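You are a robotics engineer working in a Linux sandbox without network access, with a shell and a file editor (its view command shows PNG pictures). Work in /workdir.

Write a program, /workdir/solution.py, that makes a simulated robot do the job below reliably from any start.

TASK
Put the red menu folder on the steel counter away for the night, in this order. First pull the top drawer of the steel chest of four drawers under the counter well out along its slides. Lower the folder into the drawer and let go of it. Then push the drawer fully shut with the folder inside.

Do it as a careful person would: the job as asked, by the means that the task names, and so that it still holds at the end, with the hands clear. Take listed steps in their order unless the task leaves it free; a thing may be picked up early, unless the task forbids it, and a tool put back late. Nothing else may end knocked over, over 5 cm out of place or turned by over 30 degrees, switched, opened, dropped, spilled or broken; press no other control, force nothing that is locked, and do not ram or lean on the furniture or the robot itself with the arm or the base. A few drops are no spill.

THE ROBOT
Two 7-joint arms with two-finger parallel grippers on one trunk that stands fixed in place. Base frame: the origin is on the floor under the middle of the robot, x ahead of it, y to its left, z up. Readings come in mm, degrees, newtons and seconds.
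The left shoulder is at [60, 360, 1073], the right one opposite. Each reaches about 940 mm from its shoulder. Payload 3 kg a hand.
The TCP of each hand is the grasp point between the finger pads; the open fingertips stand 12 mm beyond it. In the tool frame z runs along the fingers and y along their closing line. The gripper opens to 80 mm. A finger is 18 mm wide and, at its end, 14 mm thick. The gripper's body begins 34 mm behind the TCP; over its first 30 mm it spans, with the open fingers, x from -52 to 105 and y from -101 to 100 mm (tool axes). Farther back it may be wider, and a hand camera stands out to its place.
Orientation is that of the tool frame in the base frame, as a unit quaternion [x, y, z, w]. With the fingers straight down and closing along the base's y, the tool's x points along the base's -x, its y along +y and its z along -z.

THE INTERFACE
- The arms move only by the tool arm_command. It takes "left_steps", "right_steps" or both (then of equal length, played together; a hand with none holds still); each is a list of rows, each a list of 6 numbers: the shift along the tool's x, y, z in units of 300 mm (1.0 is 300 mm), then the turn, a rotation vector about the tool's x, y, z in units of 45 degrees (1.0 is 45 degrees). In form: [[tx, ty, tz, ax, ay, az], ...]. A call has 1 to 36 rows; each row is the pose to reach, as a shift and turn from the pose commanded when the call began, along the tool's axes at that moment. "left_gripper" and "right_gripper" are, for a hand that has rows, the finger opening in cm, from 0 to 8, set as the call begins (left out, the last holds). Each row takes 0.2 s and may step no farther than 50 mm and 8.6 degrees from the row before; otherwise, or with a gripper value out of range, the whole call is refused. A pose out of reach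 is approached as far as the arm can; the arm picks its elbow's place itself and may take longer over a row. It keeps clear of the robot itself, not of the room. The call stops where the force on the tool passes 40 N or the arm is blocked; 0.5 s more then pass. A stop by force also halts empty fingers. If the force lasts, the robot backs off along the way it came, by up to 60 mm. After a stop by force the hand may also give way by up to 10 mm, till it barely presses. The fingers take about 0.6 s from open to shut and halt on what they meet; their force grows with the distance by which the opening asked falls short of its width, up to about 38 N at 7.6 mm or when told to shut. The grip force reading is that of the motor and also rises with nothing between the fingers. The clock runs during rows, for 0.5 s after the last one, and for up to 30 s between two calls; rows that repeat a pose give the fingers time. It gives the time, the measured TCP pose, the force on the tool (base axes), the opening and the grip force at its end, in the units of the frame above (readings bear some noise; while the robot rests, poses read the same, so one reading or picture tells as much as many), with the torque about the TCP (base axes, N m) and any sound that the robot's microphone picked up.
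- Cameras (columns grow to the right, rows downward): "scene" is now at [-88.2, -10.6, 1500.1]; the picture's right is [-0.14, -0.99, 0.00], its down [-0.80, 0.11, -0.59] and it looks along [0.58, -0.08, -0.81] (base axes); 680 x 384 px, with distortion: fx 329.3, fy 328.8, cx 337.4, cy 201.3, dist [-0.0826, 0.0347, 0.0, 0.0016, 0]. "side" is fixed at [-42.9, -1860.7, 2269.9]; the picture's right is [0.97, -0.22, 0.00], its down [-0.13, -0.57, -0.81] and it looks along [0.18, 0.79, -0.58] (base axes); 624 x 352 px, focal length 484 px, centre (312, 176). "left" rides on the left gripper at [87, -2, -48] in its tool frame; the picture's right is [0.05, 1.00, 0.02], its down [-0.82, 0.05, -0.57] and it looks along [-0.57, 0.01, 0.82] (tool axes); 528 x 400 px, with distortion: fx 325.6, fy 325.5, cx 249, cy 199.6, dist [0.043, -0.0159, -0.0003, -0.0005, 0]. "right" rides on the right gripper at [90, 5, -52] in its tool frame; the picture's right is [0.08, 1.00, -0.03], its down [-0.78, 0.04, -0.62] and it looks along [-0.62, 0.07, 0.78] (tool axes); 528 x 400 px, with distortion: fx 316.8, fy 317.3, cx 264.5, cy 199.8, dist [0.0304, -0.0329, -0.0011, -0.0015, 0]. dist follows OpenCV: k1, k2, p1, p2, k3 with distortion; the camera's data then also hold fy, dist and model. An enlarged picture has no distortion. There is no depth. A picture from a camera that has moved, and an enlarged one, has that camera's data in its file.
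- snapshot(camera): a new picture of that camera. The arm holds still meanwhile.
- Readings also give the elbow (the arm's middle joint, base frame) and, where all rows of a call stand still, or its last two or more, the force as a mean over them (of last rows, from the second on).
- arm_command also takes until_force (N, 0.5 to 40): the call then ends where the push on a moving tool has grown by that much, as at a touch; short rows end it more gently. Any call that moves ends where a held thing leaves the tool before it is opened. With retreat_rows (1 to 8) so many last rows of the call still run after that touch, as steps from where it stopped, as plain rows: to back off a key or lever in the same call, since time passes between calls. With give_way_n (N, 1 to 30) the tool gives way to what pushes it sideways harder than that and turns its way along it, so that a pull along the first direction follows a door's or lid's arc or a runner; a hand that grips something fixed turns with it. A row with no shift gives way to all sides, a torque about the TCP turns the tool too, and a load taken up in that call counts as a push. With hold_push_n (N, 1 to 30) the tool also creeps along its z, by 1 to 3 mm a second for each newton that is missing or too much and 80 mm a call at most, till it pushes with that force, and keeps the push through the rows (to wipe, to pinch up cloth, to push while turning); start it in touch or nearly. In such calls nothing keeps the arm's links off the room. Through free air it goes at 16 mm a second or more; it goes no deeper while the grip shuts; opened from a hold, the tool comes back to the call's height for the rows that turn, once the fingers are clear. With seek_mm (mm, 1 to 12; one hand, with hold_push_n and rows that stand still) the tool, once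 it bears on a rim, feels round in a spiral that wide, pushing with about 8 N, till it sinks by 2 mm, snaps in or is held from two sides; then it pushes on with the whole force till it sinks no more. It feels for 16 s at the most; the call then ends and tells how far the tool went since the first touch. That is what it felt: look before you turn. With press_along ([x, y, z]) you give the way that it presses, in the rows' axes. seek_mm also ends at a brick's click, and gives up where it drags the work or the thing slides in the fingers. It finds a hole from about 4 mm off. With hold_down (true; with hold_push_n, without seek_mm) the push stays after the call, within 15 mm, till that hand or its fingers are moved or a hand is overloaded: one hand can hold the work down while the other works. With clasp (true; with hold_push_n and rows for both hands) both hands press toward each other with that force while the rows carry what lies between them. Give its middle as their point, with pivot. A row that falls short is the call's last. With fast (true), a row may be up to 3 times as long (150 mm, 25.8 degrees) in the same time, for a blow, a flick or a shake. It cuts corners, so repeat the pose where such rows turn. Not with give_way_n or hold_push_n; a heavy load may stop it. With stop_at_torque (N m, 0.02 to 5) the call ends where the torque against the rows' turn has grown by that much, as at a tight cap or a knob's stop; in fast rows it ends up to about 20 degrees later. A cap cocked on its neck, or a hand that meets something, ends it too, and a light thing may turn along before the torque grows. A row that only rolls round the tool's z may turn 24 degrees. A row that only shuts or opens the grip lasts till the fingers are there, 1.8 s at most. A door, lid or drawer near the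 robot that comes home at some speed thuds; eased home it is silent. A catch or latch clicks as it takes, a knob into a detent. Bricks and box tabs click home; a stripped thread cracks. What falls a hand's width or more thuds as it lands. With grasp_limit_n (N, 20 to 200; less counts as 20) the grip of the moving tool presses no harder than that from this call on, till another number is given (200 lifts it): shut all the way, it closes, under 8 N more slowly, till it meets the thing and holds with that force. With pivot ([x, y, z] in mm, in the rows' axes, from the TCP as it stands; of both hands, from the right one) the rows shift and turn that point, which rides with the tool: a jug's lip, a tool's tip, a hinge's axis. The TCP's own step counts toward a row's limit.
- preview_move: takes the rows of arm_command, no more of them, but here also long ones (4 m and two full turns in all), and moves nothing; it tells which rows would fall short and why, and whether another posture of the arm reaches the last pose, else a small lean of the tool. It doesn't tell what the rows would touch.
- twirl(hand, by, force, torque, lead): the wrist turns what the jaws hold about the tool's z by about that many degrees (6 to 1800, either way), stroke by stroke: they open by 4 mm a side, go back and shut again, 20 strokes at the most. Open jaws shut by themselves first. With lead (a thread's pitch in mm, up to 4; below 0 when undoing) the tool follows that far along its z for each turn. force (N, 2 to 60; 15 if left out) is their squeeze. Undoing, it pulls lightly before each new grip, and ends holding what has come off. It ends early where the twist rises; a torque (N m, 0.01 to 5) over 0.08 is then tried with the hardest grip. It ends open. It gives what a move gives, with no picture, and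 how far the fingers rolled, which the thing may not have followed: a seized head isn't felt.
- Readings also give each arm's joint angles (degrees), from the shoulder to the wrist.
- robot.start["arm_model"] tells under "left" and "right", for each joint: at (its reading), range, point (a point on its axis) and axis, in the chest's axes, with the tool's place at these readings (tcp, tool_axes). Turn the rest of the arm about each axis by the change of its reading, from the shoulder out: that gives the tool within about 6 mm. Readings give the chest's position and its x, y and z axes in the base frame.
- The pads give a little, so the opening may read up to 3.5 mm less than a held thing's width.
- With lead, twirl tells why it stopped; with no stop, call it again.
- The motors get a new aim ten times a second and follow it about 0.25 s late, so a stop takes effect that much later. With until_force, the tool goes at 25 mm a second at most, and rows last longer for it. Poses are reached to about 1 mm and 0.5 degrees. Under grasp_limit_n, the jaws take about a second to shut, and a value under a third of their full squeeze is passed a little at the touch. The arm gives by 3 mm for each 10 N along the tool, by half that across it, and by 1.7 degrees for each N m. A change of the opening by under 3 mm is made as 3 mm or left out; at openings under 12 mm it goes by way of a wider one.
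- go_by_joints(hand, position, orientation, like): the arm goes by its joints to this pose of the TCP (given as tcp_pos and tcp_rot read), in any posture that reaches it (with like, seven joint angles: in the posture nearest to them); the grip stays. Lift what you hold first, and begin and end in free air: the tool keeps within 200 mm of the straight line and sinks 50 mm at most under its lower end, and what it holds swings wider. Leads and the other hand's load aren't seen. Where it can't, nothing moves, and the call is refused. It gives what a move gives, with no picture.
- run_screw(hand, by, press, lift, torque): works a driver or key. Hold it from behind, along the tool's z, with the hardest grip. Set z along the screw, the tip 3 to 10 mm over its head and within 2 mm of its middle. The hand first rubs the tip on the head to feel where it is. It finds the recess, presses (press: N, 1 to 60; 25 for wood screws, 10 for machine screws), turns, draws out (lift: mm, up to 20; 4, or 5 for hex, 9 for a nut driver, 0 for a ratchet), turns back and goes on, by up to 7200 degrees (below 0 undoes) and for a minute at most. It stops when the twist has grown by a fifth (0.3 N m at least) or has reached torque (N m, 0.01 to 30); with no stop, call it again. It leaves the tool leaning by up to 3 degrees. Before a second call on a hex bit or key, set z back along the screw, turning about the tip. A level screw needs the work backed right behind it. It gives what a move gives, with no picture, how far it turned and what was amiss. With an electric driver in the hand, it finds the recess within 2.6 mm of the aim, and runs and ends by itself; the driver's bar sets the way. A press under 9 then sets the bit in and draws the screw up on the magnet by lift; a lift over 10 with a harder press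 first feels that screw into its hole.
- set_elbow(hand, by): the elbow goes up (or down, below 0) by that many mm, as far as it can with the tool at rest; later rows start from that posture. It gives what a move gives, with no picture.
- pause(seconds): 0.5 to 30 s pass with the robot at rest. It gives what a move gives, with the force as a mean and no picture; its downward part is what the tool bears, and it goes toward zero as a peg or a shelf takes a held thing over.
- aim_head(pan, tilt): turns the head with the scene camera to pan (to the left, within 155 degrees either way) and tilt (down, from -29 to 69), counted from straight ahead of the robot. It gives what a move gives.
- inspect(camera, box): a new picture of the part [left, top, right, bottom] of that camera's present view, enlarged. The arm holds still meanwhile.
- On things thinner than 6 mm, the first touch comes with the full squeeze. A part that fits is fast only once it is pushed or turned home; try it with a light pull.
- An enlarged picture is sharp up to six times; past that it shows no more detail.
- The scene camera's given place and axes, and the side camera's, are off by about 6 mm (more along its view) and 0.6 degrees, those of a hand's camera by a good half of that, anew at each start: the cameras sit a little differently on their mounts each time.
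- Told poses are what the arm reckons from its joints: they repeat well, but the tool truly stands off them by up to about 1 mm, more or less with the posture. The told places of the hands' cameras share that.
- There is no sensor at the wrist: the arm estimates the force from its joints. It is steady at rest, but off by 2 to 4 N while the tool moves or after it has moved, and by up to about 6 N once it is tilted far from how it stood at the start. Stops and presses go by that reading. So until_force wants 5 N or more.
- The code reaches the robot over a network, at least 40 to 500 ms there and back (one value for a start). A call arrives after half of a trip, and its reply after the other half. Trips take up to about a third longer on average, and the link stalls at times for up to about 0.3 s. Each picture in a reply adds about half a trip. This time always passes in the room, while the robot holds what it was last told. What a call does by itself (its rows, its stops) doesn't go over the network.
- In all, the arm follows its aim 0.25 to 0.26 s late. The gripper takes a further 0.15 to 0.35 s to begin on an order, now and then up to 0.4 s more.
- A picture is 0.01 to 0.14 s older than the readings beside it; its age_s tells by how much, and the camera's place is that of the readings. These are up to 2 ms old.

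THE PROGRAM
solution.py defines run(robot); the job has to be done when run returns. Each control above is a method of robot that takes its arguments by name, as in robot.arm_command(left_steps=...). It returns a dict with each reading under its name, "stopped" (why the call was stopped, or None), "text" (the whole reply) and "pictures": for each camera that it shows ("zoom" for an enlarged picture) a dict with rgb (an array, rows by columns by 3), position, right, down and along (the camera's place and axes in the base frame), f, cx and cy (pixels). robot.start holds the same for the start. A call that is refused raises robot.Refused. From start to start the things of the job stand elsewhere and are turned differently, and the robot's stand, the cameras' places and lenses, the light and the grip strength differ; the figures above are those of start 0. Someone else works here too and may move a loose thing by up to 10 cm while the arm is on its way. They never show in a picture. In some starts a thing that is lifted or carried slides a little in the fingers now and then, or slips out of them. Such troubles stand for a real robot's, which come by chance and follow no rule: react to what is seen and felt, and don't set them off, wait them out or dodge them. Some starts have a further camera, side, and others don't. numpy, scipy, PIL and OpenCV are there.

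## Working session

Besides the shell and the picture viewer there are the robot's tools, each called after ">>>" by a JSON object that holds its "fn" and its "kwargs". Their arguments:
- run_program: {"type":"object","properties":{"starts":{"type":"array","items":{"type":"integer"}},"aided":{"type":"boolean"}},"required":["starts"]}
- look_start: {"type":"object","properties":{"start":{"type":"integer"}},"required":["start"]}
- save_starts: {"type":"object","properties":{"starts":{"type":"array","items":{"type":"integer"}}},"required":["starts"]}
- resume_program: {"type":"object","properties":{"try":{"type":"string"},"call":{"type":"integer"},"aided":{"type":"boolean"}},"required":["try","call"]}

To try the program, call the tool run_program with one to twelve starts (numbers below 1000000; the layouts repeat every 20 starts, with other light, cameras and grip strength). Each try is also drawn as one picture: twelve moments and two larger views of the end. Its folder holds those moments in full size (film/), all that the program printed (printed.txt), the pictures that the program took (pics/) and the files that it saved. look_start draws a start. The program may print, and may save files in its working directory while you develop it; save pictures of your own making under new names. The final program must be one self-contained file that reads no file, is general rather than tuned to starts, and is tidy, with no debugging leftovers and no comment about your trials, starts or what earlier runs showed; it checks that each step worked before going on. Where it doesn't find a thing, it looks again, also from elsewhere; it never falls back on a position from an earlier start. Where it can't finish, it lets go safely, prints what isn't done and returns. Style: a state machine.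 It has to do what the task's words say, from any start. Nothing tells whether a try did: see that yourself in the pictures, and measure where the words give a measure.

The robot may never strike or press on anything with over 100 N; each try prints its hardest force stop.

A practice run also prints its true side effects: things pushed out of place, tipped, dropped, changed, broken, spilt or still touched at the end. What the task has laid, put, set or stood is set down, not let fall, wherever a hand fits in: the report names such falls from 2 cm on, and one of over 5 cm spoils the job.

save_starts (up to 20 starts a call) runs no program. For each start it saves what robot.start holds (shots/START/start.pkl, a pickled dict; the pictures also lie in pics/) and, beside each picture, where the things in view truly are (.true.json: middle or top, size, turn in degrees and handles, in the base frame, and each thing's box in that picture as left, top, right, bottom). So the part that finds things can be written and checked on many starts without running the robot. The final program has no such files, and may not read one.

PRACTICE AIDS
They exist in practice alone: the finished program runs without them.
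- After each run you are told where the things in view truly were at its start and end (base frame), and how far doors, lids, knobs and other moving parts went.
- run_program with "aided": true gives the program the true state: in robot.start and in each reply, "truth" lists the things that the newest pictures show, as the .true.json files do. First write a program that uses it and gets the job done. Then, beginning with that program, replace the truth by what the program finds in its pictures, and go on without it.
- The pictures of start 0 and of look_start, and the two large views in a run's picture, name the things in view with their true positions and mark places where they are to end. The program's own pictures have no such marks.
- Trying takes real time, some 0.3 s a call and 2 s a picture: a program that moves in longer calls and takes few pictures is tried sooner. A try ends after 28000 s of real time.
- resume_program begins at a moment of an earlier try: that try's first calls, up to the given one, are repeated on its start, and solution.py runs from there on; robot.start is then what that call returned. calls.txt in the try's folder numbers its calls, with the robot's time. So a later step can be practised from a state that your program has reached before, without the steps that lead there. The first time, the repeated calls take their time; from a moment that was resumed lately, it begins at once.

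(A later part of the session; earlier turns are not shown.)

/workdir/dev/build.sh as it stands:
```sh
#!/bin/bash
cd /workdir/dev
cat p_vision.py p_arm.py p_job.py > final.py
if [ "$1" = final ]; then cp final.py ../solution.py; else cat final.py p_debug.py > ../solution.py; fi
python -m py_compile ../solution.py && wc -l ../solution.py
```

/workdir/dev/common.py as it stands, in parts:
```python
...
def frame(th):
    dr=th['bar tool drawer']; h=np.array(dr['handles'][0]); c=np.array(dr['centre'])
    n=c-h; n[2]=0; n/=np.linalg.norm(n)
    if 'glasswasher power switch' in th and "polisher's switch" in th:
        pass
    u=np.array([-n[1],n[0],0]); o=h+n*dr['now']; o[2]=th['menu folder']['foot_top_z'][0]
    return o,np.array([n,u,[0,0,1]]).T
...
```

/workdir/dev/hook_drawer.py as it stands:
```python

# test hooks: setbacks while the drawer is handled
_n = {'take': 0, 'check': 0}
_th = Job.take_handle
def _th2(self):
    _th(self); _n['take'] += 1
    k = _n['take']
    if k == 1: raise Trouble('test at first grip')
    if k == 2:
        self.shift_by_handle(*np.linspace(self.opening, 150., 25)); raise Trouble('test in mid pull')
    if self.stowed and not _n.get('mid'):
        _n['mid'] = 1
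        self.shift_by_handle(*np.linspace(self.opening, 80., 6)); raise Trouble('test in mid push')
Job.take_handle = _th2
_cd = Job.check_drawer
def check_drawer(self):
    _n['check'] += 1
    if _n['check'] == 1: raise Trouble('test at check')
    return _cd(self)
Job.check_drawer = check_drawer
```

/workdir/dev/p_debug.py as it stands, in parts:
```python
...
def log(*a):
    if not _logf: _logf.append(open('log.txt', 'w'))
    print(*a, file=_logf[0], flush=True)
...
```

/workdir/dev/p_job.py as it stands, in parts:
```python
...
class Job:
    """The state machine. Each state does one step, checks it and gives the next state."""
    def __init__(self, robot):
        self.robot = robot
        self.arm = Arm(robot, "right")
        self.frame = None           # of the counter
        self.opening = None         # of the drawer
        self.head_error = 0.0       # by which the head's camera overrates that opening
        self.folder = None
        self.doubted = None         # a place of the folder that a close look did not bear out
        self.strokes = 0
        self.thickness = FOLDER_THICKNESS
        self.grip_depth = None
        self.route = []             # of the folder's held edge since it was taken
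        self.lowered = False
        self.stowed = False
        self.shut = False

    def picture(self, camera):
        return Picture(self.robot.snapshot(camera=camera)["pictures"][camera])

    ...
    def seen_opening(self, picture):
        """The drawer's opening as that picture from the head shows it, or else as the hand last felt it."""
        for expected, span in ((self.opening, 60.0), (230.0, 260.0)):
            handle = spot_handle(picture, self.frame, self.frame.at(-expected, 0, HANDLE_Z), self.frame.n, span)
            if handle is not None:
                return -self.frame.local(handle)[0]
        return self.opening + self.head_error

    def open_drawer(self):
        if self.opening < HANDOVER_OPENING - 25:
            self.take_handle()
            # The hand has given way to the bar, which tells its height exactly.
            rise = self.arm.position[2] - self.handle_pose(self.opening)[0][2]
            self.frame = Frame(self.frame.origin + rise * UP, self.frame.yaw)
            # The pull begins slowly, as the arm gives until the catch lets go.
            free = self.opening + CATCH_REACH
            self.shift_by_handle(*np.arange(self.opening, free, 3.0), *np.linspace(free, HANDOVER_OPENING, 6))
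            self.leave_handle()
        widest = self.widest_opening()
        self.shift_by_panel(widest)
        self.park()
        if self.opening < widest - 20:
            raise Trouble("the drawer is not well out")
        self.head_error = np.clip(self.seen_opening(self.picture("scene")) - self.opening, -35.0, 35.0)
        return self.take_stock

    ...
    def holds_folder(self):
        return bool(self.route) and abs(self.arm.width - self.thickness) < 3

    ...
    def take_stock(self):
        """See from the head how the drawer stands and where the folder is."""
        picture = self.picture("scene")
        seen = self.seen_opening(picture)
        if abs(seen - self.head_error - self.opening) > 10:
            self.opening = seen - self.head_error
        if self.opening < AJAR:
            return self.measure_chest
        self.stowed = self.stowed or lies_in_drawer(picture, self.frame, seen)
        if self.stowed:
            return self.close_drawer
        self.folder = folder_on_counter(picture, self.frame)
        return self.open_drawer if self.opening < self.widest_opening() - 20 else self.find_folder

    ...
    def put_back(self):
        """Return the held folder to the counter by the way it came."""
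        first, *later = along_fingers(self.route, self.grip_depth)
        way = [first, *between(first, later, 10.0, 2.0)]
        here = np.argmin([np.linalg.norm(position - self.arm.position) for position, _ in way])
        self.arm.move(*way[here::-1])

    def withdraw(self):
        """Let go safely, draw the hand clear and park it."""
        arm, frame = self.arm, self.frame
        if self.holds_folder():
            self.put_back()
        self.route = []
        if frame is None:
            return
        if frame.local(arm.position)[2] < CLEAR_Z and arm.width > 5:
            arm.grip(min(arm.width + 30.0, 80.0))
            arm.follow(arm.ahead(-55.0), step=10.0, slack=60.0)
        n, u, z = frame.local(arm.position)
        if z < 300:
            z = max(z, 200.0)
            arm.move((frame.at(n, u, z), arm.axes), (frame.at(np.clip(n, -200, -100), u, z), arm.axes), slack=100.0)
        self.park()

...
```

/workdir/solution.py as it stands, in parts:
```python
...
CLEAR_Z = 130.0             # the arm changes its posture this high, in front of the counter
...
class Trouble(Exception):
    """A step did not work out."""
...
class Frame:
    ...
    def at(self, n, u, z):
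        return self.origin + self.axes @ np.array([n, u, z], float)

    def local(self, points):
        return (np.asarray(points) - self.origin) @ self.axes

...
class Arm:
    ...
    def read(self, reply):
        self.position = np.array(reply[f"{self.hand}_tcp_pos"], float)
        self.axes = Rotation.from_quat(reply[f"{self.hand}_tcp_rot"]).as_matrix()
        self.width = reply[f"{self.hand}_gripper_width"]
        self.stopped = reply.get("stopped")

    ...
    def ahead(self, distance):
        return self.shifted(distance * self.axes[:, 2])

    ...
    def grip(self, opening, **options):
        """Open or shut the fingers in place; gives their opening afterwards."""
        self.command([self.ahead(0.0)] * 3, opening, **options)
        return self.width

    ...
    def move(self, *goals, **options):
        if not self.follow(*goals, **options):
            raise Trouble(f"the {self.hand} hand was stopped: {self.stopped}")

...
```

>>> {"fn": "run_program", "kwargs": {"starts": [141,117], "aided": true}}

```text
start 141: the program ran to its end; ended at 82 s after 42 calls; force stops 6, the hardest at 61 N; side effects: tool chest drawer is still touched; picture: runs/053_start141/film.png
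truly, at the start (base frame, mm): bar tool drawer middle [961.0, 168.0, 713.0], slid to 0.0 (shut 0.0, open 484.0); menu folder middle [870.0, 60.0, 879.0], turned 4.0 degrees; highball glass middle [863.0, -174.0, 941.0], turned -129.0 degrees; polisher's switch middle [775.0, 284.0, 911.0], turned to -0.0 degrees (shut 0.0, open 50.0); beer glass middle [858.0, -372.0, 944.0], turned 118.0 degrees; polishing brush middle [900.0, 294.0, 1043.0], turned to 0.0 degrees (shut 0.0, open 360.0); tumbler middle [931.0, -275.0, 921.0], turned 115.0 degrees; glasswasher power switch middle [804.0, -223.0, 776.0], turned to 50.0 degrees (shut 0.0, open 50.0); glasswasher programme dial middle [817.0, -322.0, 769.0], turned to -0.0 degrees (shut 0.0, open 90.0)
truly, at the end (base frame, mm): bar tool drawer middle [726.0, 150.0, 713.0], slid to 235.8 (shut 0.0, open 484.0); menu folder middle [870.0, 60.0, 879.0], turned 4.0 degrees; bar tool drawer top [839.0, 159.0, 666.0], turned -86.0 degrees; bottle opener middle [740.0, 336.0, 667.0], turned -119.0 degrees; polisher's switch middle [775.0, 284.0, 911.0], turned to -0.0 degrees (shut 0.0, open 50.0)
truly, parts that move: bar tool drawer slides from 0 (shut) to 484 (open) mm: 0 at the start, 0 to 235.8 on the way, 235.8 at the end; polisher's switch turns from 0 (shut) to 50 (open) degrees: -0 at the start, -0 to -0 on the way, -0 at the end; polishing brush turns from 0 (shut) to 360 (open) degrees: 0 at the start, 0 to 0 on the way, 0 at the end; glasswasher power switch turns from 0 (shut) to 50 (open) degrees: 50 at the start, 50 to 50 on the way, 50 at the end; glasswasher programme dial turns from 0 (shut) to 90 (open) degrees: -0 at the start, -0 to -0 on the way, -0 at the end; coaster drawer slides from 0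 (shut) to 484 (open) mm: 0 at the start, 0 to 0 on the way, 0 at the end; cloth drawer slides from 0 (shut) to 484 (open) mm: 0 at the start, 0 to 0 on the way, 0 at the end
Setback in open_drawer: test at first grip
Setback in open_drawer: test in mid pull
Setback in open_drawer: the right hand was stopped: stopped in row 15 (right hand): the held thing left the tool; the commanded pose is now the measured one
Setback in recover: the right hand was stopped: stopped in row 2 (right hand): the force on the tool passed its limit at 52 N (the readings are from after the stop); the commanded pose is now the measured one
Setback in recover: the right hand was stopped: stopped in row 2 (right hand): the force on the tool passed its limit at 49 N (the readings are from after the stop); the commanded pose is now the measured one
Setback in recover: the right hand was stopped: stopped in row 2 (right hand): the force on the tool passed its limit at 61 N (the readings are from after the stop); the commanded pose is now the measured one
Setback in recover: the right hand was stopped: stopped in row 2 (right hand): the force on the tool passed its limit at 50 N (the readings are from after the stop); the commanded pose is now the measured one
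Setback in give_up: the right hand was stopped: stopped in row 2 (right hand): the force on the tool passed its limit at 50 N (the readings are from after the stop); the commanded pose is now the measured one
Setback in give_up: the right hand was stopped: stopped in row 2 (right hand): the force on the tool passed its limit at 59 N (the readings are from after the stop); the commanded pose is now the measured one
Not done: the folder does not lie in the drawer.
Not done: the drawer is not shut with the folder inside.

start 117: the program ran to its end; ended at 263 s after 137 calls; force stops 0; side effects: none; picture: runs/053_start117/film.png
truly, at the start (base frame, mm): bar tool drawer middle [771.0, -106.0, 701.0], slid to 76.9 (shut 0.0, open 484.0); menu folder middle [799.0, -250.0, 867.0], turned 158.0 degrees; highball glass middle [740.0, -448.0, 929.0], turned -131.0 degrees; polisher's switch middle [678.0, 29.0, 899.0], turned to -0.0 degrees (shut 0.0, open 50.0); glasswasher power switch middle [642.0, -478.0, 764.0], turned to 50.0 degrees (shut 0.0, open 50.0); tumbler middle [805.0, -538.0, 909.0], turned -153.0 degrees; glasswasher programme dial middle [642.0, -578.0, 757.0], turned to -0.0 degrees (shut 0.0, open 90.0); beer glass middle [763.0, -667.0, 932.0], turned 157.0 degrees; orange middle [657.0, -739.0, 891.0], turned 84.0 degrees; polishing brush middle [803.0, 22.0, 1030.0], turned to 0.0 degrees (shut 0.0, open 360.0)
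truly, at the end (base frame, mm): bar tool drawer middle [848.0, -110.0, 701.0], slid to -0.0 (shut 0.0, open 484.0); menu folder middle [1010.0, -158.0, 664.0], turned 177.0 degrees
truly, parts that move: bar tool drawer slides from 0 (shut) to 484 (open) mm: 76.9 at the start, -0 to 403.1 on the way, -0 at the end; polisher's switch turns from 0 (shut) to 50 (open) degrees: -0 at the start, -0 to -0 on the way, -0 at the end; glasswasher power switch turns from 0 (shut) to 50 (open) degrees: 50 at the start, 50 to 50 on the way, 50 at the end; glasswasher programme dial turns from 0 (shut) to 90 (open) degrees: -0 at the start, -0 to -0 on the way, -0 at the end; polishing brush turns from 0 (shut) to 360 (open) degrees: 0 at the start, 0 to 0 on the way, 0 at the end; coaster drawer slides from 0 (shut) to 484 (open) mm: 0 at the start, 0 to 0 on the way, 0 at the end; lid of the olive well turns from 0 (shut) to 95 (open) degrees: -0 at the start, -0 to -0 on the way, -0 at the end; lid of the cherry well turns from 0 (shut) to 95 (open) degrees: -0 at the start, -0 to -0 on the way, -0 at the end
Setback in open_drawer: test at first grip
Setback in open_drawer: test in mid pull
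Setback in close_drawer: test in mid push
Setback in check_drawer: test at check
```

```bash
cd /workdir; (cd dev; ./build.sh final); grep -n "" runs/053_start141/log.txt | sed -n 48,70p | sed 's/q \[[^]]*\]//' | cut -c1-190
```

```text
926 ../solution.py
48:STATE take_stock
49:   31 snapshot {'camera': 'scene'}  folder [ 126.8 -100.8   10.4] yaw -0 tilt 0 size [277.0, 206.0, 21.0] drawer 145.4
50:  => seen opening 121 believed 149
51:STATE open_drawer
52:   32 go_by_joints   folder [ 126.8 -100.8   10.4] yaw -0 tilt 0 size [277.0, 206.0, 21.0] drawer 145.4
53:   33 t68 R  9 [-156.7   -2.5 -122. ] pitch 22 F [-1.3  3.6  2. ] w 45.8 g 0.0  {'right_gripper': 4.6}   D145.4
54:   34 t71 R  4 [-123.2   -1.9 -134.7] pitch 21 F [0.1 2.3 0.3] w 45.8 g 0.0  {'until_force': 15.0}   D132.5
55:   35 t73 R  3 [-123.5   -1.5 -135.6] pitch 21 F [0.5 2.8 0.7] w 10.8 g 31.0  {'give_way_n': 3.0, 'right_gripper': 0.0}   D132.6
56:   36 t77 R 16 [-186.    -3.4 -136.1] pitch 29 F [ 0.5  1.9 -1.8] w 0.0 g 24.5   row 15 (right hand): the held thing left the tool; the commanded pose is n  D203.1
57:  => frame err [ 0.1 -4.4 -4.1] yaw err -0.74 opening 183.44250461544252
58:STATE recover
59:   37 t78 R 11 [-191.4   -3.2 -136.1] pitch 29 F [ 1.3  2.6 -3.1] w 0.0 g 24.0   row 2 (right hand): the force on the tool passed its limit at 52 N (the re  | in tool [  92. -285.  206.] 
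60:STATE recover
61:   38 t79 R 11 [-198.6   -3.3 -136.5] pitch 30 F [ 1.3  3.2 -1.3] w 0.0 g 24.4   row 2 (right hand): the force on the tool passed its limit at 49 N (the re  | in tool [  94. -292.  208.] 
62:STATE recover
63:   39 t80 R 11 [-207.    -3.3 -136.8] pitch 31 F [-0.4  3.2 -5.3] w 0.0 g 24.1   row 2 (right hand): the force on the tool passed its limit at 61 N (the re  | in tool [  94. -300.  209.] 
64:STATE recover
65:   40 t81 R 11 [-211.3   -2.8 -137. ] pitch 32 F [ 0.5  3.9 -3.1] w 0.0 g 24.3   row 2 (right hand): the force on the tool passed its limit at 50 N (the re  | in tool [  97. -305.  208.] 
66:STATE give_up
67:   41 t82 R 11 [-216.8   -2.9 -137.2] pitch 33 F [ 1.4  4.2 -5.1] w 0.0 g 24.5   row 2 (right hand): the force on the tool passed its limit at 50 N (the re  
68:STATE give_up
69:   42 t82 R 11 [-222.6   -2.7 -137.5] pitch 34 F [ 1.5  4.7 -3.3] w 0.0 g 23.9   row 2 (right hand): the force on the tool passed its limit at 59 N (the re  
```

```bash
cd /workdir/dev && python - <<'E'
s=open('p_job.py').read()
def rep(old,new):
    global s
    assert s.count(old)==1,old
    s=s.replace(old,new)
rep('''        self.head_error = 0.0       # by which the head's camera overrates that opening
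''','''        self.head_error = 0.0       # by which the head's camera overrates that opening
        self.head_doubt = 35.0      # how well that error is known
''')
rep('''        self.head_error = np.clip(self.seen_opening(self.picture("scene")) - self.opening, -35.0, 35.0)
''','''        self.calibrate_head()
''')
rep('''    def open_drawer(self):
''','''    def calibrate_head(self):
        """Compare what the head sees with the opening that the hand has just felt."""
        miss = self.seen_opening(self.picture("scene")) - self.head_error - self.opening
        self.head_error += np.clip(miss, -self.head_doubt, self.head_doubt)
        self.head_doubt = 12.0

    def open_drawer(self):
''')
rep('self.head_error - self.opening) > 10:','self.head_error - self.opening) > self.head_doubt:')
rep('''        if self.holds_folder():
            self.put_back()
        self.route = []
        if frame is None:
            return
        if frame.local(arm.position)[2] < CLEAR_Z and arm.width > 5:
''','''        if frame is None:
            return
        lost_folder = bool(self.route) and arm.width < 5
        if self.holds_folder():
            self.put_back()
        self.route = []
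        if frame.local(arm.position)[2] < CLEAR_Z and not lost_folder:
''')
rep('''            z = max(z, 200.0)
            arm.move((frame.at(n, u, z), arm.axes), (frame.at(np.clip(n, -200, -100), u, z), arm.axes), slack=100.0)
''','''            way = [frame.at(stage, u, max(z, 200.0)) for stage in (n, np.clip(n, -200, -100))]
            arm.move(*[(position, arm.axes) for position in way], slack=100.0, until_force=20.0)
''')
open('p_job.py','w').write(s)
E
cat >> hook_drawer.py <<'E'
_sg = Job.lay_folder
def lay_folder(self):
    if self.robot.true.origin[1] < -60: return _sg(self)
    self.arm.grip(60); self.arm.move(self.arm.ahead(-25.), step=8.); self.arm.grip(0); raise Trouble('test slip')
Job.lay_folder = lay_folder
E
./build.sh && cat hook_drawer.py >> ../solution.py && python -m py_compile ../solution.py
```

```text
1016 ../solution.py
```

>>> {"fn": "run_program", "kwargs": {"starts": [141,113,126], "aided": true}}

```text
start 141: the program ran to its end; ended at 300 s after 135 calls; force stops 0; side effects: none; picture: runs/054_start141/film.png
truly, at the start (base frame, mm): bar tool drawer middle [961.0, 168.0, 713.0], slid to 0.0 (shut 0.0, open 484.0); menu folder middle [870.0, 60.0, 879.0], turned 4.0 degrees; highball glass middle [863.0, -174.0, 941.0], turned -129.0 degrees; polisher's switch middle [775.0, 284.0, 911.0], turned to -0.0 degrees (shut 0.0, open 50.0); beer glass middle [858.0, -372.0, 944.0], turned 118.0 degrees; polishing brush middle [900.0, 294.0, 1043.0], turned to 0.0 degrees (shut 0.0, open 360.0); tumbler middle [931.0, -275.0, 921.0], turned 115.0 degrees; glasswasher power switch middle [804.0, -223.0, 776.0], turned to 50.0 degrees (shut 0.0, open 50.0); glasswasher programme dial middle [817.0,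 -322.0, 769.0], turned to -0.0 degrees (shut 0.0, open 90.0)
truly, at the end (base frame, mm): bar tool drawer middle [961.0, 168.0, 713.0], slid to 0.0 (shut 0.0, open 484.0); menu folder middle [998.0, 130.0, 676.0], turned 4.0 degrees
truly, parts that move: bar tool drawer slides from 0 (shut) to 484 (open) mm: 0 at the start, 0 to 402.7 on the way, 0 at the end; polisher's switch turns from 0 (shut) to 50 (open) degrees: -0 at the start, -0 to -0 on the way, -0 at the end; polishing brush turns from 0 (shut) to 360 (open) degrees: 0 at the start, 0 to 0 on the way, 0 at the end; glasswasher power switch turns from 0 (shut) to 50 (open) degrees: 50 at the start, 50 to 50 on the way, 50 at the end; glasswasher programme dial turns from 0 (shut) to 90 (open) degrees: -0 at the start, -0 to -0 on the way, -0 at the end; coaster drawer slides from 0 (shut) to 484 (open) mm: 0 at the start, 0 to 0 on the way, 0 at the end; cloth drawer slides from 0 (shut) to 484 (open) mm: 0 at the start, 0 to 0 on the way, 0 at the end; lid of the olive well turns from 0 (shut) to 95 (open) degrees: -0 at the start, -0 to -0 on the way, -0 at the end
Setback in open_drawer: test at first grip
Setback in open_drawer: test in mid pull
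Setback in lay_folder: test slip
Setback in close_drawer: test in mid push
Setback in check_drawer: test at check
Not done as asked: the folder slipped into the drawer before it was laid down.

start 113: the program ran to its end; ended at 317 s after 135 calls; force stops 0; side effects: none; picture: runs/054_start113/film.png
truly, at the start (base frame, mm): bar tool drawer middle [859.0, 28.0, 707.0], slid to 31.1 (shut 0.0, open 484.0); menu folder middle [875.0, -70.0, 874.0], turned 3.0 degrees; polisher's switch middle [707.0, 150.0, 906.0], turned to -0.0 degrees (shut 0.0, open 50.0); polishing brush middle [832.0, 157.0, 1037.0], turned to 0.0 degrees (shut 0.0, open 360.0); highball glass middle [773.0, -331.0, 936.0], turned -95.0 degrees
truly, at the end (base frame, mm): bar tool drawer middle [890.0, 29.0, 707.0], slid to 0.0 (shut 0.0, open 484.0); menu folder middle [926.0, -9.0, 671.0], turned 3.0 degrees
truly, parts that move: bar tool drawer slides from 0 (shut) to 484 (open) mm: 31.1 at the start, -0 to 400.2 on the way, 0 at the end; polisher's switch turns from 0 (shut) to 50 (open) degrees: -0 at the start, -0 to -0 on the way, -0 at the end; polishing brush turns from 0 (shut) to 360 (open) degrees: 0 at the start, 0 to 0 on the way, 0 at the end; glasswasher power switch turns from 0 (shut) to 50 (open) degrees: 50 at the start, 50 to 50 on the way, 50 at the end; glasswasher programme dial turns from 0 (shut) to 90 (open) degrees: -0 at the start, -0 to -0 on the way, -0 at the end; coaster drawer slides from 0 (shut) to 484 (open) mm: 0 at the start, 0 to 0 on the way, 0 at the end; lid of the olive well turns from 0 (shut) to 95 (open) degrees: -0 at the start, -0 to -0 on the way, -0 at the end; lid of the cherry well turns from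 0 (shut) to 95 (open) degrees: -0 at the start, -0 to -0 on the way, -0 at the end
Setback in open_drawer: test at first grip
Setback in open_drawer: test in mid pull
Setback in lay_folder: test slip
Setback in close_drawer: test in mid push
Setback in check_drawer: test at check
Not done as asked: the folder slipped into the drawer before it was laid down.

start 126: the program ran to its end; ended at 340 s after 134 calls; force stops 0; side effects: menu folder was dropped, not set down; menu folder was let fall 10 cm into its place; picture: runs/054_start126/film.png
truly, at the start (base frame, mm): bar tool drawer middle [856.0, -131.0, 714.0], slid to 29.8 (shut 0.0, open 484.0); menu folder middle [848.0, -261.0, 880.0], turned 177.0 degrees; polisher's switch middle [720.0, 11.0, 913.0], turned to -0.0 degrees (shut 0.0, open 50.0); highball glass middle [769.0, -511.0, 942.0], turned -172.0 degrees; polishing brush middle [845.0, 1.0, 1044.0], turned to 0.0 degrees (shut 0.0, open 360.0)
truly, at the end (base frame, mm): bar tool drawer middle [886.0, -133.0, 714.0], slid to -0.0 (shut 0.0, open 484.0); menu folder middle [861.0, -295.0, 678.0], turned 177.0 degrees
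truly, parts that move: bar tool drawer slides from 0 (shut) to 484 (open) mm: 29.8 at the start, -0 to 397.9 on the way, -0 at the end; polisher's switch turns from 0 (shut) to 50 (open) degrees: -0 at the start, -0 to -0 on the way, -0 at the end; polishing brush turns from 0 (shut) to 360 (open) degrees: 0 at the start, 0 to 0 on the way, 0 at the end; glasswasher power switch turns from 0 (shut) to 50 (open) degrees: 50 at the start, 50 to 50 on the way, 50 at the end; glasswasher programme dial turns from 0 (shut) to 90 (open) degrees: -0 at the start, -0 to -0 on the way, -0 at the end; coaster drawer slides from 0 (shut) to 484 (open) mm: 0 at the start, 0 to 0 on the way, 0 at the end; lid of the olive well turns from 0 (shut) to 95 (open) degrees: -0 at the start, -0 to -0 on the way, -0 at the end; lid of the cherry well turns from 0 (shut) to 95 (open) degrees: -0 at the start, -0 to -0 on the way, -0 at the end
Setback in open_drawer: test at first grip
Setback in open_drawer: test in mid pull
Setback in lower_folder: the folder has slipped out
Setback in close_drawer: test in mid push
Setback in check_drawer: test at check
Not done as asked: the folder slipped into the drawer before it was laid down.
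```

```bash
cd /workdir; (cd dev; ./build.sh final); grep "frame err" runs/054_start126/log.txt | tail -1; sed -n '/STATE take_folder/,/STATE take_stock/p' runs/054_start126/log.txt | sed 's/q \[[^]]*\]//' | cut -c1-230 | tail -11; grep "=> folder" runs/054_start126/log.txt; python - <<'E'
import re,glob
ok=[];bad=[]
for f in sorted(glob.glob('runs/0[345]*/log.txt')):
    t=open(f).read()
    for m in re.finditer(r" g ([\d.]+) [^\n]*\nSTATE lower_folder\n([^\n]*)",t):
        (bad if 'left the tool' in m.group(2) else ok).append((float(m.group(1)),f.split('/')[1]))
print(len(ok),'held; weakest grips',sorted(g for g,_ in ok)[:8]); print('slipped',bad)
E
```

```text
934 ../solution.py
  => frame err [ 1.5 -2.9  2.4] yaw err 0.38 opening 1.3607477540526656
   73 t188 R  4 [ -60.4 -182.1   10.1] pitch -0 F [-3.7  1.1 -4.1] w 60.1 g 0.0  {'until_force': 10.0}   | in tool [  1.   0. 140.] tilt 0 foot 0 D397.9
   74 snapshot {'camera': 'right'}  folder [  79.9 -182.4   10.4] yaw -0 tilt 0 size [283.0, 197.0, 21.0] drawer 397.9
  => grip depth -3.378966935673944
   75 t191 R  5 [ -27.6 -181.7   10.3] pitch -0 F [-2.7  1.4 -3. ] w 60.1 g 0.0  {'until_force': 10.0}   | in tool [  2.   0. 108.] tilt 0 foot 0 D397.9
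   76 t193 R  3 [ -26.9 -181.6   10.9] pitch -0 F [-2.2  1.7 -0.7] w 20.9 g 27.7  {'right_gripper': 0.0}   | in tool [  2.   1. 107.] tilt 0 foot 0 D397.9
STATE lower_folder
   77 t197 R 20 [-205.9  -39.   146.5] pitch 42 F [-3.4  1.5 -1.1] w 0.0 g 21.8   row 16 (right hand): the held thing left the tool; the commanded pose is n ['heard: thud'] | in tool [126. 236. 242.] tilt 1 foot -203 D396.6
STATE recover
   78 t200 R  3 [-197.8  -39.3  200.6] pitch 42 F [-3.7  1.5 -1.8] w 0.0 g 21.2  {'until_force': 20.0}   | in tool [126. 282. 273.] tilt 0 foot -203 D396.6
   79 go_by_joints   folder [-182.5 -164.4 -191.6] yaw 2 tilt 0 size [283.0, 197.0, 21.0] drawer 396.6
STATE take_stock
  => folder [ 202.1 -128.4] yaw 1.7 size 286.0 192.9
  => folder [  35.4 -218.5] yaw 3.8 size 277.5 193.1
  => folder [  78.1 -180.5] yaw 0.1 size 277.7 192.9
73 held; weakest grips [21.2, 21.5, 21.8, 21.9, 22.1, 22.6, 22.8, 23.1]
slipped [(37.2, '032_start15'), (30.4, '032_start2'), (25.2, '032_start23'), (44.2, '032_start3'), (28.0, '035_start35'), (28.0, '038_start7'), (40.1, '041_start1'), (43.6, '046_start3'), (27.7, '054_start126')]
```

```bash
cd /workdir && wc -l solution.py && sed -n 1,330p solution.py
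```

```text
934 solution.py
"""Put the menu folder away in the top drawer under the bar counter.

The right hand does the work while the left one stays out of the way. Lengths are in mm
and angles in degrees. Places are given in the counter's frame: n into the counter from
its front edge, u to the left from the middle of the chest, z up from the counter top.
"""
from dataclasses import dataclass, replace

import cv2
import numpy as np
from scipy.optimize import least_squares
from scipy.spatial.transform import Rotation

UP = np.array([0.0, 0.0, 1.0])

# The furniture. A shut drawer's handle lies plumb under the counter's edge.
COUNTER_HEIGHT = 860.0      # roughly; the real one is measured
COUNTER_THICKNESS = 40.0
HANDLE_Z = -132.6           # the top drawer's handle
HANDLE_PITCH = 178.0        # from one handle down to the next
HANDLE_BAR = 12.0
CATCH_REACH = 30.0          # within this opening, a catch draws the drawer shut
PANEL_N = 46.0              # middle of the drawer's front panel, behind its handle
PANEL_THICKNESS = 23.0
PANEL_HALF_WIDTH = 305.0
RIM_Z = -52.0
FLOOR_Z = -202.0
INSIDE_N = (58.0, 609.0)    # the drawer's inside, behind its handle
INSIDE_HALF_WIDTH = 280.0
TOOLS_U = 60.0              # the bar tools lie in the drawer to the left of this line
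POLISHER_U = 5.0            # the glass polisher stands to the left of this line
GLASSES_U = -275.0          # the glasses stand to the right of this line
FOLDER_SIZE = (286.0, 203.0)    # roughly; the real one is measured
FOLDER_THICKNESS = 21.0

# The robot.
PLATFORM_X = 172.0          # front edge of the plate that bears the arms
RIGHT_SHOULDER = np.array([60.0, -360.0, 1073.0])
PARK = {"left": np.array([360.0, 480.0, 1220.0]), "right": np.array([400.0, -420.0, 1220.0])}
PALM = 34.0                 # behind the TCP
# Joint angles that pick the arm's posture: at rest, with the fingers down and the camera
# outward or forward, and with the fingers toward the chest.
AT_REST = [2, -38, -8, 134, -5, 85, -4]
DOWN_CAMERA_RIGHT = [30, -5, 15, 140, -10, 40, -40]
DOWN_CAMERA_FAR = [10, -10, 12, 130, -15, 40, -145]
FINGERS_FORWARD = [28, 0, 10, 138, -115, 42, 46]

# The way the job is done.
CLEAR_Z = 130.0             # the arm changes its posture this high, in front of the counter
AJAR = 120.0                # up to this opening the hand's camera sees the two upper handles
HANDOVER_OPENING = 200.0    # up to here the drawer is moved by its handle, beyond by its front panel
FULL_OPENING = 400.0
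HANDLE_GRIP = 3.0           # the held bar lies this far beyond the TCP
OVERHANG = 64.0             # of the folder over the counter's edge, to take it by its faces
DEEP_GRIP = 30.0            # the TCP lies this far inside the folder's edge for carrying
EDGE_GRIP = 2.0             # and this far for laying it down
LANDING_N = -32.0           # its far edge goes down here, clear of the counter
LANDING_PITCH = 50.0        # so steep that it stays put while the fingers slide along it
SHUT_TOLERANCE = 12.0       # how well the shut drawer's place is known
MAX_SETBACKS = 6
MAX_STEPS = 90


class Trouble(Exception):
    """A step did not work out."""


# -------------------------------------------------------------------------- geometry

def sin(angle):
    return np.sin(np.radians(angle))


def cos(angle):
    return np.cos(np.radians(angle))


def unit(vector):
    return vector / np.linalg.norm(vector)


def turn_z(angle):
    return Rotation.from_euler("z", angle, degrees=True).as_matrix()


class Frame:
    """A level frame: its origin in the base frame and the heading of its n axis."""

    def __init__(self, origin, yaw):
        self.origin, self.yaw = np.array(origin, float), float(yaw)
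        self.axes = turn_z(yaw)
        self.n, self.u = self.axes[:, 0], self.axes[:, 1]

    def at(self, n, u, z):
        return self.origin + self.axes @ np.array([n, u, z], float)

    def local(self, points):
        return (np.asarray(points) - self.origin) @ self.axes

    def tool(self, pitch, camera, yaw=0.0):
        """Tool axes: fingers into the counter, pitched down, the camera on the given side."""
        z = np.array([cos(pitch), 0.0, -sin(pitch)])
        far = np.array([sin(pitch), 0.0, cos(pitch)])
        x = np.array({"left": [0.0, 1.0, 0.0], "right": [0.0, -1.0, 0.0], "far": far, "near": -far}[camera])
        return self.axes @ turn_z(yaw) @ np.column_stack([x, np.cross(z, x), z])

    def pose(self, n, u, z, pitch, camera, yaw=0.0):
        return self.at(n, u, z), self.tool(pitch, camera, yaw)


@dataclass(frozen=True)
class Folder:
    """The folder lying flat. Its depth is the side that runs most nearly along n."""
    n: float
    u: float
    yaw: float
    depth: float
    breadth: float

    def point(self, along, across=0.0):
        """(n, u) of a point given from the folder's middle, along its depth and to its left."""
        return np.array([self.n, self.u]) + turn_z(self.yaw)[:2, :2] @ [along, across]

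    def front(self, inset=0.0, across=0.0):
        return self.point(inset - self.depth / 2, across)

    def half_span(self):
        """How far it reaches to either side along u."""
        return (self.breadth * cos(self.yaw) + self.depth * abs(sin(self.yaw))) / 2


# ---------------------------------------------------------------------------- vision

class Picture:
    """A picture with its camera's geometry."""

    def __init__(self, data):
        self.rgb = np.asarray(data["rgb"], np.float32)
        self.position = np.array(data["position"], float)
        self.axes = np.array([data["right"], data["down"], data["along"]], float)
        self.focal = np.array([data["f"], data.get("fy", data["f"])], float)
        self.centre = np.array([data["cx"], data["cy"]], float)
        self.dist = np.array(data.get("dist", np.zeros(5)), float)

    def project(self, points):
        """Pixels of base-frame points; far outside the picture for points out of view."""
        seen = (np.asarray(points) - self.position) @ self.axes.T
        depth = np.maximum(seen[..., 2], 1e-3)
        x, y = seen[..., 0] / depth, seen[..., 1] / depth
        r2 = x * x + y * y
        k1, k2, p1, p2, k3 = self.dist
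        gain = 1 + r2 * (k1 + r2 * (k2 + r2 * k3))
        pixels = np.stack([x * gain + 2 * p1 * x * y + p2 * (r2 + 2 * x * x),
                           y * gain + 2 * p2 * x * y + p1 * (r2 + 2 * y * y)], -1) * self.focal + self.centre
        pixels[r2 > 2.5] = -1000.0
        return pixels

    def on_level(self, pixels, height):
        """Where the rays through these pixels meet the level plane at that height."""
        matrix = np.array([[self.focal[0], 0, self.centre[0]], [0, self.focal[1], self.centre[1]], [0, 0, 1]])
        flat = cv2.undistortPoints(np.asarray(pixels, float).reshape(-1, 1, 2), matrix, self.dist)[:, 0]
        rays = np.column_stack([flat, np.ones(len(flat))]) @ self.axes
        return self.position + rays * ((height - self.position[2]) / np.minimum(rays[:, 2:], -1e-3))

    def sample(self, image, points, outside=0.0):
        """Values of an image of this view at a 2-D array of base-frame points."""
        return cv2.remap(image, self.project(points).astype(np.float32), None, cv2.INTER_LINEAR,
                         borderMode=cv2.BORDER_CONSTANT, borderValue=outside)

    def shade(self):
        grey = self.rgb.mean(axis=2)
        return np.log(cv2.GaussianBlur(grey, (0, 0), 0.7) + 0.4 * np.median(grey) + 1.0)

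    def contrast(self):
        shade = self.shade()
        return np.tanh(np.hypot(cv2.Sobel(shade, cv2.CV_32F, 1, 0), cv2.Sobel(shade, cv2.CV_32F, 0, 1)))

    def red_mask(self):
        """What is as red as the folder. Orange does not count."""
        r, g, b = cv2.GaussianBlur(self.rgb, (0, 0), 0.7).transpose(2, 0, 1)
        redness = (r - g - 1.5 * np.maximum(g - b, 0.0)) / (r + g + 20.0)
        strong = redness[redness > 0.2]
        least = 0.6 * np.percentile(strong, 60) if len(strong) >= 100 else np.inf
        return cv2.morphologyEx((redness > least).astype(np.uint8), cv2.MORPH_OPEN, np.ones((3, 3), np.uint8))

    def red_outlines(self):
        """Outlines of the red patches, largest first."""
        outlines = cv2.findContours(self.red_mask(), cv2.RETR_EXTERNAL, cv2.CHAIN_APPROX_NONE)[0]
        return [outline[:, 0] for outline in sorted(outlines, key=cv2.contourArea, reverse=True)
                if cv2.contourArea(outline) > 100]


def plane(origin, down, across, rows, columns):
    """A grid of points on a plane."""
    return origin + rows[:, None, None] * down + columns[None, :, None] * across


def handle_score(contrast, step, width):
    """How much each place of a rectified contrast image looks like the middle of a handle:
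    a busy bar along the rows, with plain steel over and under it and beyond both ends."""
    def mean(length, height, down=0.0, across=0.0):
        size = (2 * int(length / step / 2) + 1, 2 * int(height / step / 2) + 1)
        shift = np.float32([[1, 0, -across / step], [0, 1, -down / step]])
        return cv2.warpAffine(cv2.blur(contrast, size), shift, contrast.shape[::-1], borderMode=cv2.BORDER_REPLICATE)

    bar = np.minimum(mean(80, width, across=-40), mean(80, width, across=40))
    ends = np.maximum(mean(40, width, across=-112), mean(40, width, across=112))
    sides = mean(120, 8, down=-width / 2 - 9) + mean(120, 8, down=width / 2 + 9)
    return (bar + mean(166, width)) / 2 - 0.7 * ends - 0.3 * sides


def find_chest(picture, step=3.0):
    """Roughly find the chest by its column of handles. Gives its frame or None."""
    contrast = picture.contrast()
    span = np.arange(-480.0, 481.0, step)
    middle = np.array([680.0, 0.0, COUNTER_HEIGHT])
    levels = [picture.sample(contrast, plane(middle + UP * (HANDLE_Z - k * HANDLE_PITCH),
                                             np.array([1.0, 0, 0]), np.array([0, 1.0, 0]), span, span))
              for k in range(4)]
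    pivot, reach = (len(span) - 1) / 2, int(150 / step)
    best_score, best = 0.5, None
    for yaw in np.arange(-72.0, 73.0, 3.0):
        warp = cv2.getRotationMatrix2D((pivot, pivot), -yaw, 1.0)
        top, *lower = [handle_score(cv2.warpAffine(level, warp, level.shape), step, 18.0) for level in levels]
        # The top handle may stand out from the others.
        ajar = cv2.dilate(top, np.ones((reach + 3, 1), np.uint8), anchor=(0, reach))
        parts = np.sort([ajar] + [cv2.dilate(score, np.ones((3, 1), np.uint8)) for score in lower], axis=0)
        total = parts[1] + parts[2] + 0.5 * parts[0]
        row, column = np.unravel_index(np.argmax(total), total.shape)
        if total[row, column] > best_score:
            best_score = total[row, column]
            best = Frame(Frame(middle, yaw).at(span[row], span[column], 0), yaw)
    return best


def square_up(pictures, frame, span):
    """The frame, turned by up to span degrees so that the furniture's long edges run along u."""
    shades = [picture.shade() for picture in pictures]
    yaws = frame.yaw + np.linspace(-span, span, 33)
    sharpness = np.zeros(len(yaws))
    for i, yaw in enumerate(yaws):
        trial = Frame(frame.origin, yaw)
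        for picture, shade in zip(pictures, shades):
            centre = trial.at(0, 0, -80)
            grid = plane(centre, unit(np.cross(trial.u, centre - picture.position)), trial.u,
                         np.arange(-170.0, 170.0, 1.0), np.arange(-280.0, 281.0, 4.0))
            slope = np.nan_to_num(np.diff(picture.sample(shade, grid, np.nan), axis=0))
            sharpness[i] += np.sum(slope.mean(axis=1) ** 2)
    weights = np.maximum(sharpness - 0.9 * sharpness.max(), 0.0) + 1e-12
    return Frame(frame.origin, np.average(yaws, weights=weights))


def spot_handle(picture, frame, expected, direction, span):
    """Look for a handle within span of its expected middle, along that direction and somewhat
    to either side. Gives the middle, or None."""
    slant = np.linalg.norm(np.cross(direction, unit(expected - picture.position)))
    rows, columns = np.arange(-span - 40.0, span + 41.0), np.arange(-190.0, 191.0)
    contrast = picture.sample(picture.contrast(), plane(expected, direction, frame.u, rows, columns))
    score = cv2.GaussianBlur(handle_score(contrast, 1.0, 14.0 / slant), (0, 0), 1.5)[40:-40, 135:-135]
    row, column = np.unravel_index(np.argmax(score), score.shape)
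    if score[row, column] < 0.1:
        return None
    return expected + rows[40 + row] * direction + columns[135 + column] * frame.u


class RedPatch:
    """A red patch in a picture, taken for the folder lying flat at the given level."""

    def __init__(self, picture, outline, frame, level):
        self.top = level + FOLDER_THICKNESS
        height, width = picture.rgb.shape[:2]
        self.points = frame.local(picture.on_level(outline, frame.origin[2] + self.top))[:, :2]
        # Neither the picture's border nor a notch, as the lettering leaves one, is the folder's edge.
        hull = cv2.convexHull(outline)
        notch = np.array([cv2.pointPolygonTest(hull, pixel, True) for pixel in outline.tolist()]) > 6
        self.true_edge = np.all((outline > 1) & (outline < [width - 2, height - 2]), axis=1) & ~notch
        self.eye = frame.local(picture.position)
        self.shrink = (self.eye[2] - self.top) / (self.eye[2] - level)
        self.area = cv2.contourArea(self.points.astype(np.float32))

    def sight_at(self, z):
        """(n, u) where the lines of sight to the outline pass that height."""
        return (self.eye[:2] + (self.points - self.eye[:2]) * (self.eye[2] - z) / (self.eye[2] - self.top)).T

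    def keep_to_drawer(self, opening, margin=18.0):
        """Leave out the reflections on the side walls, and mark where the front panel or the counter
        cuts the view. Gives False if the patch shows in front of those two."""
        rim_n, rim_u = self.sight_at(RIM_Z)
        view = np.minimum(rim_n + opening - INSIDE_N[0], -self.sight_at(-COUNTER_THICKNESS)[0])
        on_floor = np.abs(self.points[:, 1]) < INSIDE_HALF_WIDTH - margin
        self.true_edge &= (view > margin) & (np.abs(rim_u) < INSIDE_HALF_WIDTH - margin)
        self.points, self.true_edge = self.points[on_floor], self.true_edge[on_floor]
        return np.mean(view < -3.0 * margin) < 0.1

    def outside(self, folder):
        """How far each point of the outline lies outside that folder's silhouette."""
        axes = turn_z(folder.yaw)[:2, :2]
        points, eye = (self.points - folder.point(0.0)) @ axes, (self.eye[:2] - folder.point(0.0)) @ axes
        half = np.array([folder.depth, folder.breadth]) / 2
        low = np.minimum(-half, eye + (-half - eye) * self.shrink)
        high = np.maximum(half, eye + (half - eye) * self.shrink)
        return np.maximum(low - points, points - high).max(axis=1)

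    def fit(self):
        """The folder that explains the patch, or None."""
        if not 0.4 < self.area / np.prod(FOLDER_SIZE) < 1.6 or self.true_edge.sum() < 50:
            return None
        centre, _, angle = cv2.minAreaRect(self.points.astype(np.float32))
        fits = []
        for size in (np.array(FOLDER_SIZE), np.array(FOLDER_SIZE[::-1])):
            def misfit(values):
                return np.r_[self.outside(Folder(*values))[self.true_edge], np.repeat((values[3:] - size) / 8, 10)]
            fit = least_squares(misfit, [*centre, (angle + 45) % 90 - 45, *size], loss="soft_l1")
            fits.append(least_squares(misfit, fit.x, loss="cauchy", f_scale=2.0))
        folder = Folder(*min(fits, key=lambda fit: fit.cost).x)
        outside = self.outside(folder)
        size_error = np.abs(np.sort([folder.depth, folder.breadth])[::-1] / FOLDER_SIZE - 1).max()
        sound = np.mean(np.abs(outside[self.true_edge]) < 6) > 0.6 and np.mean(outside > 12) < 0.1
        return folder if sound and size_error < 0.12 else None


def folder_on_counter(picture, frame):
    """The folder lying flat on the counter, or None."""
    for outline in picture.red_outlines()[:3]:
        folder = RedPatch(picture, outline, frame, 0.0).fit()
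        if folder and -10 < folder.n < 450 and abs(folder.u) < 600:
            return folder
    return None
```

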